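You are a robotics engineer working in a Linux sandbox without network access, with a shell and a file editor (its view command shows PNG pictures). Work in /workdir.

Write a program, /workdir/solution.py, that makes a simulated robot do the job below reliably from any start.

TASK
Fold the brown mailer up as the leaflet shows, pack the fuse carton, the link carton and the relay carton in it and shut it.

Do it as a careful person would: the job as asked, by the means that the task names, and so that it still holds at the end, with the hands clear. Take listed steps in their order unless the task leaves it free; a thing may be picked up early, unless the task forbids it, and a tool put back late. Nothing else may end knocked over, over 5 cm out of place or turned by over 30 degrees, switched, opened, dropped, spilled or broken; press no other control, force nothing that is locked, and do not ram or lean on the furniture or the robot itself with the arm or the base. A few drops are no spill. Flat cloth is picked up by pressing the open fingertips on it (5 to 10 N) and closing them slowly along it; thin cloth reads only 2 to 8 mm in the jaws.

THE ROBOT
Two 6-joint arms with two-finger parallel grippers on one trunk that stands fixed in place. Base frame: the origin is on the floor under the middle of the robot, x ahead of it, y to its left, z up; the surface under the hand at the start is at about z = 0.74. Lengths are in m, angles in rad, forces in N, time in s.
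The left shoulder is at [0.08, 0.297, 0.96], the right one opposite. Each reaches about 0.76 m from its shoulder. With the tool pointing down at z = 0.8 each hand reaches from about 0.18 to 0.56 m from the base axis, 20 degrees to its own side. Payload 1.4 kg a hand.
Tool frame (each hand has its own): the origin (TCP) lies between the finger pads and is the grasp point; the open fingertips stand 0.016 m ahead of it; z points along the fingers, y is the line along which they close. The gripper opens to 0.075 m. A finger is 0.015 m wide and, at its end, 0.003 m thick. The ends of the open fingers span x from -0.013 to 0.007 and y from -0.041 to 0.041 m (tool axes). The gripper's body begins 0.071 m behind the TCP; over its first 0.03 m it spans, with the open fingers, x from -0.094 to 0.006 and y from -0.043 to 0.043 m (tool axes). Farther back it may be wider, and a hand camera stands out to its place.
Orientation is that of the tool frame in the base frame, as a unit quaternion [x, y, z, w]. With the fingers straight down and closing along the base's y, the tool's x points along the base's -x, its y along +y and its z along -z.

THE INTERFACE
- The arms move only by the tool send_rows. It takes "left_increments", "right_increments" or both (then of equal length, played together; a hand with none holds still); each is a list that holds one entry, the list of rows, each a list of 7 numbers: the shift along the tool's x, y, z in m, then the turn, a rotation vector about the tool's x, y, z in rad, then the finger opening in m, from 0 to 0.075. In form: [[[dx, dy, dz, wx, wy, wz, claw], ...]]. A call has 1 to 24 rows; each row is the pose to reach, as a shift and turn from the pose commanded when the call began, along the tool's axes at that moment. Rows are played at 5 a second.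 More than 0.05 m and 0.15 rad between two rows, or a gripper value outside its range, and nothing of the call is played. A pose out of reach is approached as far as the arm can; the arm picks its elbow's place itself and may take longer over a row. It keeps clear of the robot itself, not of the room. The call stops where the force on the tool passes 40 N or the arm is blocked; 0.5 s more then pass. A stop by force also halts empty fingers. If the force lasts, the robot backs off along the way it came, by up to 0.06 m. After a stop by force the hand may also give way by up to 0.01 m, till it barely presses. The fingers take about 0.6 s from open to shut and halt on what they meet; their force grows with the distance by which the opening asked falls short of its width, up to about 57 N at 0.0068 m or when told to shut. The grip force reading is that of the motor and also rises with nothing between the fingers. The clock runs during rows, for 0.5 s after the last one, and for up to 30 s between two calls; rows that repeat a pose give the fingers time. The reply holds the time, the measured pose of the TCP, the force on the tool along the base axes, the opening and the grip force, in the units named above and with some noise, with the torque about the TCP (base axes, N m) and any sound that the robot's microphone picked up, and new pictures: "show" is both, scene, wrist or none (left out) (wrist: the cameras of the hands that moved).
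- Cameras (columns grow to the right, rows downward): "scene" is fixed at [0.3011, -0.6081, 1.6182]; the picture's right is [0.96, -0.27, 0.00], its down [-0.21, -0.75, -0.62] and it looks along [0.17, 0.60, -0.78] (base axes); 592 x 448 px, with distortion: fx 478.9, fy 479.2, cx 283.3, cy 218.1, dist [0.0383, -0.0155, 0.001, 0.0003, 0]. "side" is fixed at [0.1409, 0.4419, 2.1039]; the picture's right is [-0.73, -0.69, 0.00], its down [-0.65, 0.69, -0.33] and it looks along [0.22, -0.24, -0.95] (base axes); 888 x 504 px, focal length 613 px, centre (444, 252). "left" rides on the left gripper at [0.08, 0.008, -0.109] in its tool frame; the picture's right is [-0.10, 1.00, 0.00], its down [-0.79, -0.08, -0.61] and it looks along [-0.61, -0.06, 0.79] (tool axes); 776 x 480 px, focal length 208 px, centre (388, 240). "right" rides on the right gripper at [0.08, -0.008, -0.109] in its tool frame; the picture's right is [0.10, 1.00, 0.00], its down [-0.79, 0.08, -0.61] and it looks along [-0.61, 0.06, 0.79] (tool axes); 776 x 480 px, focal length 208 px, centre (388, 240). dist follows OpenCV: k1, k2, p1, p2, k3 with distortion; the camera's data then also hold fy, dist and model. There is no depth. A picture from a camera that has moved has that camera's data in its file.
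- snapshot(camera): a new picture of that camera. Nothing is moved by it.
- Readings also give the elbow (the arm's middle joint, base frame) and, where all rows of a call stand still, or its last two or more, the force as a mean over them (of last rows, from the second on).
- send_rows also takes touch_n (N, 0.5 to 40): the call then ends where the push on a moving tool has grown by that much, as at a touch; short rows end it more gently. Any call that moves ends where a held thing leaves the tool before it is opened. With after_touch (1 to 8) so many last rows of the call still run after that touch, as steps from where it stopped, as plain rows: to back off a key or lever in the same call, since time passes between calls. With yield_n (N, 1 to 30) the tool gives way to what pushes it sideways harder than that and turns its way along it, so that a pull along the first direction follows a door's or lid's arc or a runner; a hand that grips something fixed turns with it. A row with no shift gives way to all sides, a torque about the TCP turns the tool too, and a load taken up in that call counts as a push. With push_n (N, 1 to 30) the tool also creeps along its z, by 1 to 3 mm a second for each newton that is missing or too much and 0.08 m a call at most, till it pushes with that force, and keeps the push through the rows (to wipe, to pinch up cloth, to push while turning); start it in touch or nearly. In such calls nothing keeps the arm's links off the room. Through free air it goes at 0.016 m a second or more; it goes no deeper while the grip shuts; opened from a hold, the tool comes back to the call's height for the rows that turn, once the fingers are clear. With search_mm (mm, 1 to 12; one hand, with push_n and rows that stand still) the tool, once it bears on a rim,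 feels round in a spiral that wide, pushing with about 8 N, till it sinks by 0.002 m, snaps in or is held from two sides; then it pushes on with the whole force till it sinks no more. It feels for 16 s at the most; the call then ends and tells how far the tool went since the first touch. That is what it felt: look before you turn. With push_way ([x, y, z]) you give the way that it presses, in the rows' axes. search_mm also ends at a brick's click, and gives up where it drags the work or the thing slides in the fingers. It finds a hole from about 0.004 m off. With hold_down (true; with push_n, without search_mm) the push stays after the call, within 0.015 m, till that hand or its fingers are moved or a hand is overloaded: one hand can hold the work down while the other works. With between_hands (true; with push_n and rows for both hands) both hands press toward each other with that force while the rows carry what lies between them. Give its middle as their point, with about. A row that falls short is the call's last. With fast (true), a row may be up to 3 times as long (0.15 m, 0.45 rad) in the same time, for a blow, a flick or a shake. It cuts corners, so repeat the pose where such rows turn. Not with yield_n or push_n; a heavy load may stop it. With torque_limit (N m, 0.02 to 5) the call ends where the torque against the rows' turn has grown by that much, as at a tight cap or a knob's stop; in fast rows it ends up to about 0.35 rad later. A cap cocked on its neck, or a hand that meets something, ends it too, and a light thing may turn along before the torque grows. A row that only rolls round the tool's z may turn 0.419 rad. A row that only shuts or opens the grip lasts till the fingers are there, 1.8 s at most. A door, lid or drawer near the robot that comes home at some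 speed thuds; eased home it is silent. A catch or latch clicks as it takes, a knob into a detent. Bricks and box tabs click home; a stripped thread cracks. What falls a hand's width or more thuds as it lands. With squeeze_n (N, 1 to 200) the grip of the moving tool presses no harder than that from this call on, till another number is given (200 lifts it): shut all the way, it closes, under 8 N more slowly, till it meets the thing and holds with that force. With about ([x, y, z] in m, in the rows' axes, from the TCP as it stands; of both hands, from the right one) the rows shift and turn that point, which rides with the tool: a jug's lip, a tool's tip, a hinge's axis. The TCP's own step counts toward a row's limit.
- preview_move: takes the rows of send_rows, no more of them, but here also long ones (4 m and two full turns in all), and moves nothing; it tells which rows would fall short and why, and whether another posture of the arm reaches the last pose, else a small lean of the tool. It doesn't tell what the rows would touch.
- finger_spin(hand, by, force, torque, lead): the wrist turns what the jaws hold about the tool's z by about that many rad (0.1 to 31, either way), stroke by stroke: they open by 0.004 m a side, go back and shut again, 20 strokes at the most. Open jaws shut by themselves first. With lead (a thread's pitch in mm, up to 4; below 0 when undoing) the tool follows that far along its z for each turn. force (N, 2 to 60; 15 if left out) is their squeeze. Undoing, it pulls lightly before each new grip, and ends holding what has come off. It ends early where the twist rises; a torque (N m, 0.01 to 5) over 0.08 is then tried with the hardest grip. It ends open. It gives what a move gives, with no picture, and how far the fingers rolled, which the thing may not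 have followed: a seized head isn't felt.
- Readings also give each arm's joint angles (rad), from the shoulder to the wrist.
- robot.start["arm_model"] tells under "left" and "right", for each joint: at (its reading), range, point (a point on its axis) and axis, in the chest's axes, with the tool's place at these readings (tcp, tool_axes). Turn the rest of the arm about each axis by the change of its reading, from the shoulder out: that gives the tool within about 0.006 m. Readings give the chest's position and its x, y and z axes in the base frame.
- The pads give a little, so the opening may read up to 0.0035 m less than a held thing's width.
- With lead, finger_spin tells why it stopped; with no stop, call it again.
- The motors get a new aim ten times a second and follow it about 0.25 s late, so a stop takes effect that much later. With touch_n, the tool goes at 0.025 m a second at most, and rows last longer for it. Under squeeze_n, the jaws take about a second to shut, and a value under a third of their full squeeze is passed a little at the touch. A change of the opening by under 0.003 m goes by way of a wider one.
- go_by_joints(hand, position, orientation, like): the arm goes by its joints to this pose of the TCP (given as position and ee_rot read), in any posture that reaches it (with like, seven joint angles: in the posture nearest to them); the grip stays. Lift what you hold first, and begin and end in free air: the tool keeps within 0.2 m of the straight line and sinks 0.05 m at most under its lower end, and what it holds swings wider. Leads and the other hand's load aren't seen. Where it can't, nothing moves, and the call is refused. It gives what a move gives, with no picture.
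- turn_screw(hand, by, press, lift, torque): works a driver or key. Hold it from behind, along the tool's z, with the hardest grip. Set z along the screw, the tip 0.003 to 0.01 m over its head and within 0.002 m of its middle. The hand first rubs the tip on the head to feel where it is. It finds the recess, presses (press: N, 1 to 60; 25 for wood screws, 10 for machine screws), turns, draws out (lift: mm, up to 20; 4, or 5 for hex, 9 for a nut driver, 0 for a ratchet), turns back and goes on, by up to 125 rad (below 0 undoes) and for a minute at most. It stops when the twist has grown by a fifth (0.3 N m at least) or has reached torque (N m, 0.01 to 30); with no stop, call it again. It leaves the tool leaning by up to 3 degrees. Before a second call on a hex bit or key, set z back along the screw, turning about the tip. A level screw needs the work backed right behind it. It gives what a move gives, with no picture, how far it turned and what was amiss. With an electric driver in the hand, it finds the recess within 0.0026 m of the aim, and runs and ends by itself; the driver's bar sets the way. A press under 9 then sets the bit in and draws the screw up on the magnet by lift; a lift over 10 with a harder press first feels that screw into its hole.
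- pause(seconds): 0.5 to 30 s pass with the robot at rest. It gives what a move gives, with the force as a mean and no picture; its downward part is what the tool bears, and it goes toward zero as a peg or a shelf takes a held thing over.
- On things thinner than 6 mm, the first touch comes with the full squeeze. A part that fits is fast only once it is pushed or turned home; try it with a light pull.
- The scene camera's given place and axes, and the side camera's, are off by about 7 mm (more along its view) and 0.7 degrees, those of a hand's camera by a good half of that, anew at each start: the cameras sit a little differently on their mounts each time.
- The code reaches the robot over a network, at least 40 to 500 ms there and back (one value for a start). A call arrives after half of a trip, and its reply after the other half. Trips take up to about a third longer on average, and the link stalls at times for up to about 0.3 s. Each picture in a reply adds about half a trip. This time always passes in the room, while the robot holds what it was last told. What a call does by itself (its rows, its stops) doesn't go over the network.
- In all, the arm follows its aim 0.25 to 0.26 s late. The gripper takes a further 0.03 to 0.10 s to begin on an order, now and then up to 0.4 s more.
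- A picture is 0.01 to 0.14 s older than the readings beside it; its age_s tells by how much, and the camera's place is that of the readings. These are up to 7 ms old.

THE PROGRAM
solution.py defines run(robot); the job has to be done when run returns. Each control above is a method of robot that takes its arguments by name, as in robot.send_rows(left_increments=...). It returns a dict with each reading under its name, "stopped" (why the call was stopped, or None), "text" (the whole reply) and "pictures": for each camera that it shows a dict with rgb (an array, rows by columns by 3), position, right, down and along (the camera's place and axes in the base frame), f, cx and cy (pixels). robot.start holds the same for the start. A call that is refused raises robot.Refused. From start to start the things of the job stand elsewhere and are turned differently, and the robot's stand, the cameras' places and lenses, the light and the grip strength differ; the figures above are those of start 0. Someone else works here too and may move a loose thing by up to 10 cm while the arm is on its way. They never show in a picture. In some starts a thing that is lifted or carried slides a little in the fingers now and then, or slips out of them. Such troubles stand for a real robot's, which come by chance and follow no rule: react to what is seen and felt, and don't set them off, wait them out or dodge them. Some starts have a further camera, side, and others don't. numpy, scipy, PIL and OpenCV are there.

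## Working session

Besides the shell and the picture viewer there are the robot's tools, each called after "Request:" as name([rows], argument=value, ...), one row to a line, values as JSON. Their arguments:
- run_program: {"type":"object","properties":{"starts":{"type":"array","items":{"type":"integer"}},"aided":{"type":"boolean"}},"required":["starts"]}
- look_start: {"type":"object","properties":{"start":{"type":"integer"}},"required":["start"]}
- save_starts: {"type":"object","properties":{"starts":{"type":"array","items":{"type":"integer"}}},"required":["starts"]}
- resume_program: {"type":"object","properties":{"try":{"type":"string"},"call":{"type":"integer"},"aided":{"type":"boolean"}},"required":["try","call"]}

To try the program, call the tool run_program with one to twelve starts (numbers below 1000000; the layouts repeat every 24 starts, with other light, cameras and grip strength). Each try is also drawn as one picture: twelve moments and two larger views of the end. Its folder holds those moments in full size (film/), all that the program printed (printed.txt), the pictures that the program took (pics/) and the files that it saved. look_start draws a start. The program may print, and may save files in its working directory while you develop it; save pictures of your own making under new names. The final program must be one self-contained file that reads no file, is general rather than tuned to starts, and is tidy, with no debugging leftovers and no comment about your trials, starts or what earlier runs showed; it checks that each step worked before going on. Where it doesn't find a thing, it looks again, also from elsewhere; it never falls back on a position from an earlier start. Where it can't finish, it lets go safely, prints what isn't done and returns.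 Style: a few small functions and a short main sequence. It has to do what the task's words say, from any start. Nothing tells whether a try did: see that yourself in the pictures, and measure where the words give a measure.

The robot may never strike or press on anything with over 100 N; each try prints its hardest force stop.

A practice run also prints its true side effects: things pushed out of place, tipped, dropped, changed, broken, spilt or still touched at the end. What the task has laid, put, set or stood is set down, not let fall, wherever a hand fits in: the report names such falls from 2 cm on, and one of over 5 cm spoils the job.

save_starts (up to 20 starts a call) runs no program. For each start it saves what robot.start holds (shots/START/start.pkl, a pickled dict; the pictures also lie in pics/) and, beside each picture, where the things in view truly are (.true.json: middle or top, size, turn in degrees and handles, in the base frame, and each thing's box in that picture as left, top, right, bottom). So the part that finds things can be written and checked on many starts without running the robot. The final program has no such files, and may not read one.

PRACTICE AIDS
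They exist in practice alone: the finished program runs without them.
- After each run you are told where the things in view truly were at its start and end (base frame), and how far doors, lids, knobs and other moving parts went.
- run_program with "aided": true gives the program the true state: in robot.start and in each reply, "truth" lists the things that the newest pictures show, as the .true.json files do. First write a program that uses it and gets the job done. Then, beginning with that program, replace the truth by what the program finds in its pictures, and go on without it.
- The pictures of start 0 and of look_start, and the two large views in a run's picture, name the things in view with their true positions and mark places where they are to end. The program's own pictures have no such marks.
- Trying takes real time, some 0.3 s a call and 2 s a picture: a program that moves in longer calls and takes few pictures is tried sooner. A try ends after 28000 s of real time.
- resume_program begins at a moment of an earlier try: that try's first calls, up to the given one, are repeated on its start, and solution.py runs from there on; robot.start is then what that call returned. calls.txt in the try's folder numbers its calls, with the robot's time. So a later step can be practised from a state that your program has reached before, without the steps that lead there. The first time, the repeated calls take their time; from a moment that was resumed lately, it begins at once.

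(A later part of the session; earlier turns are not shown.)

```bash
cd /workdir && cat exp/e.py exp/f3.py exp/fine.py; cut -c1-200 runs/055_start22/log.txt; echo; cut -c1-200 runs/054_start22/log.txt; echo; tail -22 runs/053_start22/log.txt | cut -c1-220
```

```text
def go():
    if D.fake:
        m=fresh(front=89,back=85,tuck=57,frontEL=90,frontER=90,backEL=90,backER=90,outerL=90,outerR=90,rimL=90,rimR=90,innerL=90,innerR=90,wingL=82,wingR=83)
    else: m=restore('053',556)
    L,R=Worker(m,-1),Worker(m,1)
    rest(m.cell)
    press(L,np.array([97,-38,67]),leaning(86,25),0,10); note(' p10')
    for f in 18,26: L.move(touch(np.array([97,-38,67]),leaning(86,25),(6,0,16),0,-f*Z),settle=2); note(f' p{f}')
    note('x','left')
    L.shift(30*Z,[70,-20,60]); rest(m.cell); note(' up')
    fold_wing(R); R.shift([0,-25,-35]); fold_wing(L); fold_tuck(L); shut(L)
def go():
    d=D.r.d
    for k in CARTONS:
        F=D.r.B@pose([*k.place,3.1],turn(Z,90))@inv(D.r.K[k.name]); a=D.r.m.body(k.name).jntadr[0]; a=D.r.m.jnt_qposadr[a]; d.qpos[a:a+7]=np.r_[F[:3,3]/1000,np.roll(Rotation.from_matrix(F[:3,:3]).as_quat(),1)]
    m=fresh(front=89,back=85,tuck=-7,frontEL=90,frontER=90,backEL=90,backER=90,outerL=90,outerR=90,rimL=90,rimR=90,innerL=90,innerR=90,wingL=99,wingR=99); L,R=Worker(m,-1),Worker(m,1)
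    note('x'); hold_rim(R); fold_tuck(L); shut(L)
_wm=Worker.move
def _fine(s,*steps,**k):
    if len(steps)<6: return _wm(s,*steps,**k)
    for i in range(0,len(steps),2): _wm(s,*steps[i:i+2],**k); note(f' .{i}')
Worker.move=_fine
  # 560 {'heard': 'click, click'} 
560 1044s p10 l e[-1 -2 -3] F[1 1 10] g0.1 (414, -3, -89, 0) frontER=90 front=90 outerR=90 rimR=81 frontEL=90 innerR=98 outerL=90 backER=90 back=85 rimL=81 innerL=98 backEL=90 wingL=81 lid=-3 wingR=83
561 1046s p18 l e[-1 -2 -4] F[0 0 17] g0.1  rimL=84 innerL=96
562 1047s p26 l e[-3 -3 -7] F[1 -2 23] g0.1  rimL=94 innerL=86
564 1047s x l e[-3 -3 -7] F[1 -2 23] g0.1  
566 1052s up l e[0 -5 2] F[1 -4 -2] g60.4  rimL=93
570    look 566 0.34 [ 1. -2.  0.] backER-5 frontER-8 backEL-10 frontEL-8 outerL+9 rimL-10 innerL+21 outerR+3 rimR-6 innerR-6 wingR-4 wingL+17 BAD 
573 1062s hold front l e[-1 0 -2] F[0 2 10] g2.7 (413, -3, -89, 0) 
577    look 396 0.29 [-1. -1.  0.] front-3 tuck-4 backER-5 frontER-8 backEL-7 frontEL-6 outerL+9 rimL-10 outerR+4 rimR-6 innerR-6  
  # 580 {'stopped in row 2 (right hand)': 'the held thing left the tool; the commanded pose is now the measured one'} stopped in row 2 (right hand): the held thing left the tool; the commanded pose is
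  # 581 {'stopped in row 1 (right hand)': 'the held thing left the tool; the commanded pose is now the measured one'} stopped in row 1 (right hand): the held thing left the tool; the commanded pose is
584 1087s over l e[-1 0 -2] F[-2 -1 8] g2.7  wingR=168 tuck=21
589    look 494 0.33 [-0. -0.  1.] front-3 tuck+17 backER-6 frontER-8 backEL-8 frontEL-6 outerL+4 rimL-12 rimR-6 innerR-6 wingR+7 BAD 
591 1099s left l e[0 -2 -1] F[0 1 -2] g26.7  lid=-6 wingR=100
596    look 469 0.49 [-0. -0.  0.] backER-7 frontER-9 backEL-8 frontEL-6 rimL-14 rimR-8 innerR-6 wingR+7  
599 1110s hold front r e[0 1 0] F[-2 3 9] g2.6  tuck=38
603    look 281 0.24 [ 2. -2.  0.] front-3 backER-7 frontER-9 backEL-8 frontEL-8 rimL-14 rimR-9 innerR-6 wingR+10 lid-3  
608 1133s over l e[-1 2 1] F[-3 -1 2] g13.7  wingL=170 lid=-4 tuck=22
613    look 348 0.31 [ 2. -1.  1.] front-4 backER-8 frontER-9 backEL-8 frontEL-8 rimL-14 outerR+7 rimR-8 innerR-5 wingR+9 wingL-6  
617    look 403 0.37 [ 2. -0.  1.] front-3 backER-8 frontER-9 backEL-9 frontEL-9 rimL-14 outerR+3 rimR-9 innerR-5 wingR+7 wingL-7  
620 1149s upright l e[2 15 6] F[-2 -1 8] g2.2  wingL=101 lid=-6 tuck=20
622 1153s tuck bent l e[2 -4 -1] F[-5 -3 6] g2.2  lid=-38 tuck=115
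624 1158s left l e[1 1 0] F[2 2 0] g26.0 (413, -3, -88, 0) lid=0 tuck=60
627    look 545 0.3 [ 1. -1. -0.] tuck-28 backER-7 frontER-9 backEL-10 frontEL-6 rimL-14 outerR+5 rimR-13 innerR-5 wingR+7 wingL-8 lid-10 BAD 
628 1163s left r e[1 0 -2] F[1 -1 -1] g25.5  lid=-9
636    look 576 0.28 [ 1. -0. -0.] front-3 backER-7 frontER-12 backEL-10 frontEL-9 rimL-14 rimR-18 innerR-4 wingR+6 wingL-8 BAD 
638 1178s on tuck l e[0 1 -1] F[1 3 1] g0.0  
639 1180s in 0.2 l e[1 2 2] F[1 4 1] g0.0  lid=5 tuck=71
640 1182s in 0.4 l e[3 3 3] F[1 3 2] g0.0  lid=14 tuck=91
641 1184s in 0.6 l e[2 5 7] F[-2 -3 2] g0.0  back=87 lid=24 tuck=102
642 1187s in 0.8 l e[-1 1 1] F[-1 1 3] g0.0  lid=1 tuck=60
643 1189s in 1.0 l e[0 3 3] F[1 0 2] g0.0  
645 1189s in l e[0 3 3] F[1 0 2] g0.0  
646 1192s off l e[0 -1 0] F[1 2 -3] g0.0  
649 1198s pressed l e[-8 -10 -9] F[-4 -3 0] g0.0  
657    look 624 0.4 [-0.  1. -0.] tuck+20 backER-10 frontER-8 backEL-10 frontEL-9 rimL-18 rimR-3 innerR-4 wingR+6 wingL-8 lid+87 BAD 
658 1231s shut l e[0 0 0] F[0 2 0] g59.9  
TROUBLE the lid has come up again
END 658 1231s real 529s (413, -3, -88, 0) {'fuse carton': (414, 52, 757, 179, 0), 'link carton': (415, -50, 755, 2, 0), 'relay carton': (417, 3, 758, 2, 0)} frontER=90 front=90 outerR=90 rimR=81 front

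564    look 445 0.42 [ 2. -0. -0.] front-4 backER-3 frontER-9 backEL-9 frontEL-10 rimL+7 innerL+3 outerR+3 rimR-3 innerR-7 wingR+6 lid-3  
566 1052s on tuck r e[-1 1 0] F[-3 6 1] g0.3 (414, -3, -89, 0) frontER=90 front=90 outerR=90 rimR=81 frontEL=90 innerR=98 outerL=90 backER=90 back=85 rimL=76 innerL=104 backEL=90 wingL=81 lid=-3 wingR
567 1054s in 0.2 r e[0 4 2] F[-1 4 1] g0.3 (414, -4, -89, 0) back=89 lid=4 tuck=69
568 1056s in 0.4 r e[-4 4 5] F[-2 2 2] g0.3  back=91 lid=14 tuck=87
569 1059s in 0.6 r e[-4 9 11] F[0 0 4] g0.3  rimL=78 innerL=101 lid=21 tuck=106
570 1061s in 0.8 r e[1 2 2] F[1 -1 0] g0.3  lid=1 tuck=59
571 1063s in 1.0 r e[0 4 3] F[-1 2 1] g0.3  
573 1063s in r e[0 4 3] F[-1 2 1] g0.3  
574 1066s off r e[0 0 -1] F[1 1 -2] g0.3  
577 1073s pressed r e[4 -4 -6] F[1 -2 2] g0.3  lid=12 tuck=106
585    look 591 0.47 [-2.  1.  0.] tuck+30 back-17 backER-14 frontER-9 backEL-8 frontEL-10 innerL+6 rimR-7 innerR-6 wingR+6 lid+97 BAD 
586 1105s shut l e[1 -1 1] F[1 1 0] g60.1  lid=3 tuck=60
TROUBLE the lid has come up again
END 586 1105s real 143s (414, -4, -89, 0) {'fuse carton': (416, 51, 757, 178, 0), 'link carton': (415, -51, 755, 1, 0), 'relay carton': (418, 2, 758, 1, 0)} frontER=90 front=90 outerR=90 rimR=81 front

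493 898s packed l e[0 0 -4] F[0 0 -1] g42.0  
   shows 0.1202706088699574
496 == wings
500    look 484 0.29 [ 1. -1. -0.] frontER-9 backEL-11 frontEL-6 rimL+13 innerL-3 outerR+3 rimR+8 innerR-8  
503 912s hold front l e[-3 0 -3] F[-3 -4 9] g2.7 (410, -2, -88, 0) 
507    look 542 0.61 [-1.  1.  0.] front-4 frontER-9 backEL-9 frontEL-7 rimL+11 innerL-3 outerR+3 rimR+8 innerR-8  
512 947s over r e[3 3 1] F[1 -1 1] g0.0 (411, 0, -87, 0) lid=-3 wingR=143
517    look 509 0.42 [-0. -1.  0.] frontER-7 backEL-10 frontEL-5 rimL+10 outerR+11 rimR+8 innerR-8 wingR+4  
518 956s left l e[-1 0 -3] F[1 1 -1] g26.5  lid=-1 wingR=84
523    look 389 0.6 [-1. -1.  0.] backER-3 frontER-7 backEL-9 frontEL-5 outerL+4 rimL+6 rimR+9 innerR-8 wingR+4  
526 968s hold front r e[2 1 -1] F[0 2 12] g2.7  
530    look 520 0.44 [ 2. -2. -1.] front-3 tuck+4 backER-3 frontER-7 backEL-12 frontEL-7 outerL+4 rimL+9 outerR+3 rimR+6 innerR-8 wingR+8  
535 1002s over l e[-8 5 -3] F[-3 -1 0] g0.0 (416, -5, -91, 0) front=90 wingL=138 lid=-3
540    look 373 0.55 [ 2. -5. -3.] backER-4 frontER-7 backEL-12 frontEL-9 outerL+4 rimL+9 outerR+5 rimR+4 innerR-7 wingR+23 wingL+7 BAD 
540 == tuck
544    look 628 0.41 [ 2. -1.  0.] front-4 backER-4 frontER-7 backEL-10 frontEL-10 outerL+3 rimL+9 innerR-7  
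547 1017s upright l e[-1 1 -4] F[0 3 7] g2.0 (416, -5, -90, 0) back=86 wingL=81 lid=3 tuck=4
549 1021s tuck bent l e[0 -1 2] F[-2 -2 4] g2.0  back=83 lid=-30 tuck=111
551 1026s left l e[1 0 -1] F[2 2 0] g26.0 (414, -3, -89, 0) back=85 lid=4 tuck=57
554    look 626 0.42 [ 1. -0.  1.] tuck+4 backER-3 frontER-8 backEL-8 frontEL-8 rimL+9 outerR+6 rimR-3 innerR-7 lid-8  
555 1031s left r e[1 0 -1] F[-1 3 -2] g25.6  lid=-3
END 556 1034s real 766s (414, -3, -89, 0) {'fuse carton': (415, 51, 757, 178, 0), 'link carton': (415, -50, 755, 1, 0), 'relay carton': (417, 2, 758, 1, 0)} frontER=90 front=90 outerR=90 rimR=81 frontEL=90 innerR=98 oute
```

```bash
cd /workdir && cat t/fake.py | cut -c1-260; cat t/sub.py t/lib.py t/show.py t/rec.py
```

```text
# local mujoco stand-in for the robot and the blank (dev only)
import sys,pickle,os,mujoco,traceback; sys.path.insert(0,'/workdir/t')
from u import *
FD='/tmp/fake'+os.environ.get('FD',''); os.makedirs(FD,exist_ok=True); os.chdir(FD)
exec(compile(open('/workdir/solution.py').read(),'/workdir/solution.py','exec')); exec(open('/workdir/t/geo.py').read())
SAG=SAG*0; EL=np.radians(float(os.environ.get('EL',19)))
f3=lambda v:' '.join('%.6g'%x for x in np.ravel(v))
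LONG={'front':'front wall','back':'back wall','lid':'lid','tuck':'tuck flap','outer':'outer wall','rim':'wall top','inner':'inner wall','wing':'lid wing','front ear':'front ear','back ear':'back ear'}
sn=lambda n:n if isinstance(n,str) else n[0].replace(' ','_')+'LR'[n[1]>0]
class FakeRobot:
    Refused=RuntimeError; fake=True
    def __init__(s,n,B=None):
        s.start=pickle.load(open(f'/workdir/shots/{n}/start.pkl','rb')); T=truth(n); t=T['brown mailer']
        s.B=B if B is not None else pose([t['centre'][0]*1000,t['centre'][1]*1000,740],turn(Z,t['yaw']))
        s.H={h:Hand(h,s.start) for h in('left','right')}; A=[];W=[];ACT=[];EQ=[]; s.V={}
        def geom(name,v,at): A.append(f'<mesh name="{name}" vertex="{f3(v/1000)}"/>'); s.V[name]=v; return f'<geom name="{name}" type="mesh" mesh="{name}" {at}/>'
        for k,(hn,h) in enumerate(s.H.items()):
            ch=h.chain; P=arm_parts(h,ch.home,0); c=hn[0].upper(); at=f'contype="{2<<k}" conaffinity="{1+(4>>k)}" friction="0.45" mass="0"'
            own={2:['fore'],3:['m5','l4'],5:['body','motor','cam','rod']}
            for j in range(6):
                kp=STIFFNESS[j]; W.append(f'<body gravcomp="1"><inertial pos="{f3(ch.points[j]/1000)}" mass="0.4" diaginertia="1e-3 1e-3 1e-3"/><joint name="{c}{j}" pos="{f3(ch.points[j]/1000)}" axis="{f3(ch.axes[j])}" damping="{kp*.05}" frictionloss="{.3 if j
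                ACT.append(f'<position joint="{c}{j}" kp="{kp}"/>')
            for g in(1,-1):
                pad=carry(ch.tool,box((-7,6),(-g*.15,g*1),(15.5,-14)))
                W.append(f'<body gravcomp="1"><inertial pos="{f3(ch.tool[:3,3]/1000)}" mass="0.1" diaginertia="1e-4 1e-4 1e-4"/><joint name="{c}g{g}" type="slide" axis="{f3(g*ch.tool[:3,1])}" damping="400" armature="1"/>'+geom(c+"f%+d"%g,P["f%+d"%g],at.replace
            ACT.append(f'<position joint="{c}g1" kp="33000" forcerange="-114 114"/>'); EQ.append(f'<joint joint1="{c}g1" joint2="{c}g-1" solref="0.004 1" solimp="0.99 0.999 0.001"/>'); W.append('</body>'*6)
        def panel(n):
            par,pt,ax,o=PANELS[n]; o=np.where(np.abs(o)==62,o*66/62,o); v=carry(s.B,np.r_[np.c_[o,0*o[:,0]],np.c_[o,0*o[:,0]+3]]); ln=np.ptp(o@ax[:2])
            j='<freejoint name="box"/>' if par is None else f'<joint name="{sn(n)}" pos="{f3(carry(s.B,pt)/1000)}" axis="{f3(s.B[:3,:3]@ax)}" stiffness="{ln*.007}" damping="{ln*5e-5}" armature="3e-5" range="-60 178"/>'
            return f'<body name="{sn(n)}">{j}'+geom(sn(n),v,'density="260" friction="0.4" contype="1" conaffinity="7"')+''.join(panel(k) for k in PANELS if PANELS[k][0]==n)+'</body>'
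        W.append(panel('floor')); s.K={}
        for k,sp in zip(CARTONS,[(530,385),(530,-385),(470,462)]):
            t=T[k.name]; s.K[k.name]=F=lying(t['centre'][0]*1000,t['centre'][1]*1000,t['yaw']) if B is None else lying(*sp,0)
            W.append(f'<body name="{k.name}"><freejoint/>'+geom(k.name.split()[0],carry(F,CORNERS*k.size),'density="600" friction="0.4" contype="1" conaffinity="7"')+'</body>')
        W.append(geom('table',box((270,950),(-650,650),(700,740)),'friction="0.65" contype="1" conaffinity="7"')+geom('beam',box((-80,150),(-400,400),(830,895)),'contype="1" conaffinity="7"'))
        s.m=m=mujoco.MjModel.from_xml_string(f'<mujoco><option timestep="0.001" integrator="implicitfast" cone="elliptic" impratio="10"><flag multiccd="enable"/></option><default><geom solref="0.003 1" solimp="0.98 0.999 0.0005"/></default><asset>{"".join(A)}<
        import copy; s.m2=copy.copy(m); s.m2.geom_margin[m.geom_contype>1]=.012; s.m2.opt.enableflags=0; s.d2=mujoco.MjData(s.m2); s.near={}; s.gn=[m.geom(i).name for i in range(m.ngeom)]
        s.d=d=mujoco.MjData(m); s.names=[n for n in PANELS if n!='floor']; s.adr=np.array([m.joint(sn(n)).qposadr[0] for n in s.names])
        s.jid=[m.joint(sn(n)).id for n in s.names]; s.k0=m.jnt_stiffness[s.jid].copy()
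        d.qpos[[6,7,14,15]]=.0375; d.ctrl[[6,13]]=.0375; s.frames=[]; s.con={}; s.sim(.1); s.start={**s.start,**s.reply(),'pictures':s.start['pictures']}
    def sim(s,t,to=None):
        m,d=s.m,s.d; c0=d.ctrl.copy(); n=int(t/.005); f=np.zeros(6)
        for i in range(n):
            if to is not None: d.ctrl[:]=c0+(to-c0)*(i+1)/n
            mujoco.mj_step(m,d,5); q=d.qpos[s.adr]; m.qpos_spring[s.adr]=np.clip(m.qpos_spring[s.adr],np.minimum(.72*(q-EL),.58*q),np.maximum(q*1.8,q*.72)+EL)
            m.jnt_stiffness[s.jid]=np.minimum(m.jnt_stiffness[s.jid],s.k0*np.interp(np.degrees(q),[11,16],[1,.16*float(os.environ.get('KS',1))]))
            for sd in s.lat:
                for nme in('outer','rim','inner'): j=s.names.index((nme,sd)); m.qpos_spring[s.adr[j]]=np.pi/2; m.jnt_stiffness[s.jid[j]]=3
            if i%10==9:
                for sd in(1,-1):
                    if sd not in s.lat and q[s.names.index(('inner',sd))]>1 and norm(carry(panel_frames(dict(zip(s.names,np.degrees(q))))['inner',sd],(sd*233.5,0,1.5))-(sd*96.6,0,4.2))<2: s.lat+=(sd,); s.snd='click'
                now={}
                for k in np.nonzero(m.geom_contype[d.contact.geom].max(1)>1)[0]:
                    mujoco.mj_contactForce(m,d,k,f); key='/'.join(sorted(m.geom(g).name for g in d.contact.geom[k])); now[key]=now.get(key,0)+f[0]
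                for k,v in now.items(): s.con[k]=max(s.con.get(k,0),v)
        s.d2.qpos[:]=d.qpos; mujoco.mj_kinematics(s.m2,s.d2); mujoco.mj_collision(s.m2,s.d2)
        for (a,b),x in zip(s.d2.contact.geom,s.d2.contact.dist):
            if m.geom_contype[a]<m.geom_contype[b]: a,b=b,a
            if m.geom_contype[a]>1 and s.gn[a][1]!='p': key=s.gn[a].rstrip('+-1')+'/'+s.gn[b]; s.near[key]=min(s.near.get(key,99),x*1000)
    def report(s):
        F={}
        for k,v in s.allcon.items():
            k='/'.join(x[0]+'f' if x[1:2]=='p' and x[0] in 'LR' else x.rstrip('+-1') for x in k.split('/')); F[k]=max(F.get(k,0),v)
        t=' '.join(f'{k}:{F[k]:.0f}N' if k in F else f'{k}:{v:.0f}' for k,v in sorted(s.near.items(),key=lambda x:x[1]) if v<9); s.near={}; s.allcon={}; return t
    allcon={}
    def reply(s):
        for k,v in s.con.items(): s.allcon[k]=max(s.allcon.get(k,0),v)
        d=s.d; r=dict(clock=round(d.time,1),pictures={},stopped=None,text='',con=' '.join(f'{k}:{v:.0f}' for k,v in s.con.items() if v>.1)); s.con={}
        del r['con']
        for k,(hn,h) in enumerate(s.H.items()):
            q=h.chain.home+d.qpos[8*k:8*k+6]; T,Jc=h.chain.forward(q); J=np.zeros(7); J[h.chain.used]=q
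            w=-np.linalg.solve(Jc.T,d.actuator_force[7*k:7*k+6])
            r.update({hn+'_joint angles':J,hn+'_position':T[:3,3]/1000,hn+'_ee_rot':Rotation.from_matrix(T[:3,:3]).as_quat(),hn+'_finger_gap':2*d.qpos[8*k+6],hn+'_ft_force':w[:3]*1000,hn+'_gripper_force':round(-d.actuator_force[7*k+6]/2,1)})
        b=d.body('floor'); s.now=F=pose(b.xpos*1000,b.xmat.reshape(3,3))@s.B
        r['truth']=[dict(name='brown mailer',centre=(carry(F,(0,0,1.5))/1000).round(3).tolist(),yaw=round(np.degrees(np.arctan2(F[1,0],F[0,0]))),tilt=round(np.degrees(np.arccos(min(1,F[2,2])))))]
        r['truth']+=[dict(name='brown mailer '+(LONG[n] if isinstance(n,str) else ('left ','right ')[n[1]>0]+LONG[n[0]]),now=round(float(np.degrees(d.qpos[a])),1)) for n,a in zip(s.names,s.adr)]
        for n,F in s.K.items():
            b=d.body(n); F=pose(b.xpos*1000,b.xmat.reshape(3,3))@F; r['truth'].append(dict(name=n,centre=(F[:3,3]/1000).tolist(),yaw=heading_of(F),tilt=round(np.degrees(np.arccos(min(1,F[2,2]))))))
        r['text']=s.snd; s.snd=''
        return r
    snd=''; lat=()
    def send_rows(s,**k):
        c0=s.d.ctrl.copy(); rows={i:k[hn+'_increments'][0] for i,hn in enumerate(s.H) if hn+'_increments' in k}
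        for n in range(len(next(iter(rows.values())))):
            to=s.d.ctrl.copy()
            for i,rr in rows.items():
                ch=list(s.H.values())[i].chain; T=ch.forward(ch.home+c0[7*i:7*i+6])[0]@nudge(np.array(rr[n][:6])*[1000,1000,1000,1,1,1])
                w=offset(ch.forward(ch.home+to[7*i:7*i+6])[0],T); assert norm(w[:3])<50 and norm(w[3:])<.15,w
                to[7*i:7*i+6]=ch.inverse(T,ch.home+to[7*i:7*i+6])-ch.home; to[7*i+6]=rr[n][6]/2 if rr[n][6]>0 else -.002
                if 'squeeze_n' in k: s.m.actuator_forcerange[7*i+6]=np.array([-2,2])*min(57,k['squeeze_n'])
            s.sim(.2,to)
        s.sim(.4); s.frames.append({n:carry(pose(1000*s.d.xpos[b],s.d.xmat[b].reshape(3,3)),v) for n,v in s.V.items() for b in[s.m.geom(n).bodyid[0]]}); return s.reply()
    def pause(s,**k): s.sim(.3); return s.reply()
    def snapshot(s,**k): return s.reply()
    def set(s,angles):
        for n,a in angles.items(): i=s.adr[s.names.index(n)]; s.d.qpos[i]=s.m.qpos_spring[i]=np.radians(a)
if __name__=='__main__':
    a=[float(x) for x in sys.argv[2:]]
    R=FakeRobot(int(sys.argv[1]),pose([a[0],a[1],740],turn(Z,a[2])) if a else None)
    try: run(R); print('dry run ok')
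    except Exception: _print(''.join(traceback.format_exc().splitlines(True)[3:]).replace('  File "/workdir/solution.py", ','').replace('~','').replace('^',''))
    pickle.dump((R.B,R.frames),open('frames.pkl','wb'))
def sub(f,a,b,n=1):
    f='/workdir/'+f; s=open(f).read(); assert a in s,(f,a); open(f,'w').write(s.replace(a,b) if n==0 else s.replace(a,b,n))
import sys,pickle,time,os; sys.path.insert(0,'/workdir/t')
from u import *
for _f in sorted(glob.glob('/workdir/src/*.py')): exec(compile(open(_f).read(),_f,'exec'))
np.set_printoptions(precision=1,suppress=True,linewidth=200)
TR=[]
def trace(*a): TR.append(a)
def note(*a): pass
def startof(s): return pickle.load(open(f'/workdir/shots/{s}/start.pkl','rb'))
class Rb:
    def __init__(s,n): s.start=startof(n)
wrap=lambda a,p=360:(a+p/2)%p-p/2
import sys,glob,os; sys.path.insert(0,'/workdir/t')
from u import *
# show.py run pattern cols scale [x0 y0 x1 y1]
d=sorted(glob.glob('/workdir/runs/*'+('' if sys.argv[1]=='-' else sys.argv[1])))[-1]
fs=[f for p in sys.argv[2].split(',') for f in sorted(glob.glob(f'{d}/pics/{p}.png'))]
print(d,len(fs))
if os.path.exists('/workdir/v/a.jpg'): os.remove('/workdir/v/a.jpg')
mont(fs,'/workdir/v/a.jpg',int(sys.argv[3]),float(sys.argv[4]),[int(a) for a in sys.argv[5:9]])
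import sys,pickle,glob,numpy as np
np.set_printoptions(precision=1,suppress=True,linewidth=200)
R=pickle.load(open(glob.glob(f'/workdir/runs/{sys.argv[1]}/rec.pkl')[0],'rb')); a,b=int(sys.argv[2]),int(sys.argv[3]); A0={}
nm=lambda n:n if isinstance(n,str) else n[0].replace(' ear','E')+'LR'[n[1]>0]
for e in R:
    ch={n:v for n,v in e['A'].items() if abs(v-A0.get(n,0))>.9}; A0.update(ch)
    if a<=e['n']<=b and e['call']!='snapshot':
        r=e['r']; print(e['n'],e['call'][:5],round(r['clock']),*[f"{h[0]}{np.round(1000*np.array(r[h+'_position'])).astype(int)} F{np.round(r[h+'_ft_force']).astype(int)} g{1000*r[h+'_finger_gap']:.1f}/{r[h+'_gripper_force']:.0f}" for h in('left','right') if h+'_position' in r],e['M'],' '.join(f'{nm(k)}={v:.0f}' for k,v in ch.items()))
        if len(sys.argv)>4 and e['n']==b: print(r['text'][:int(sys.argv[4])])
```

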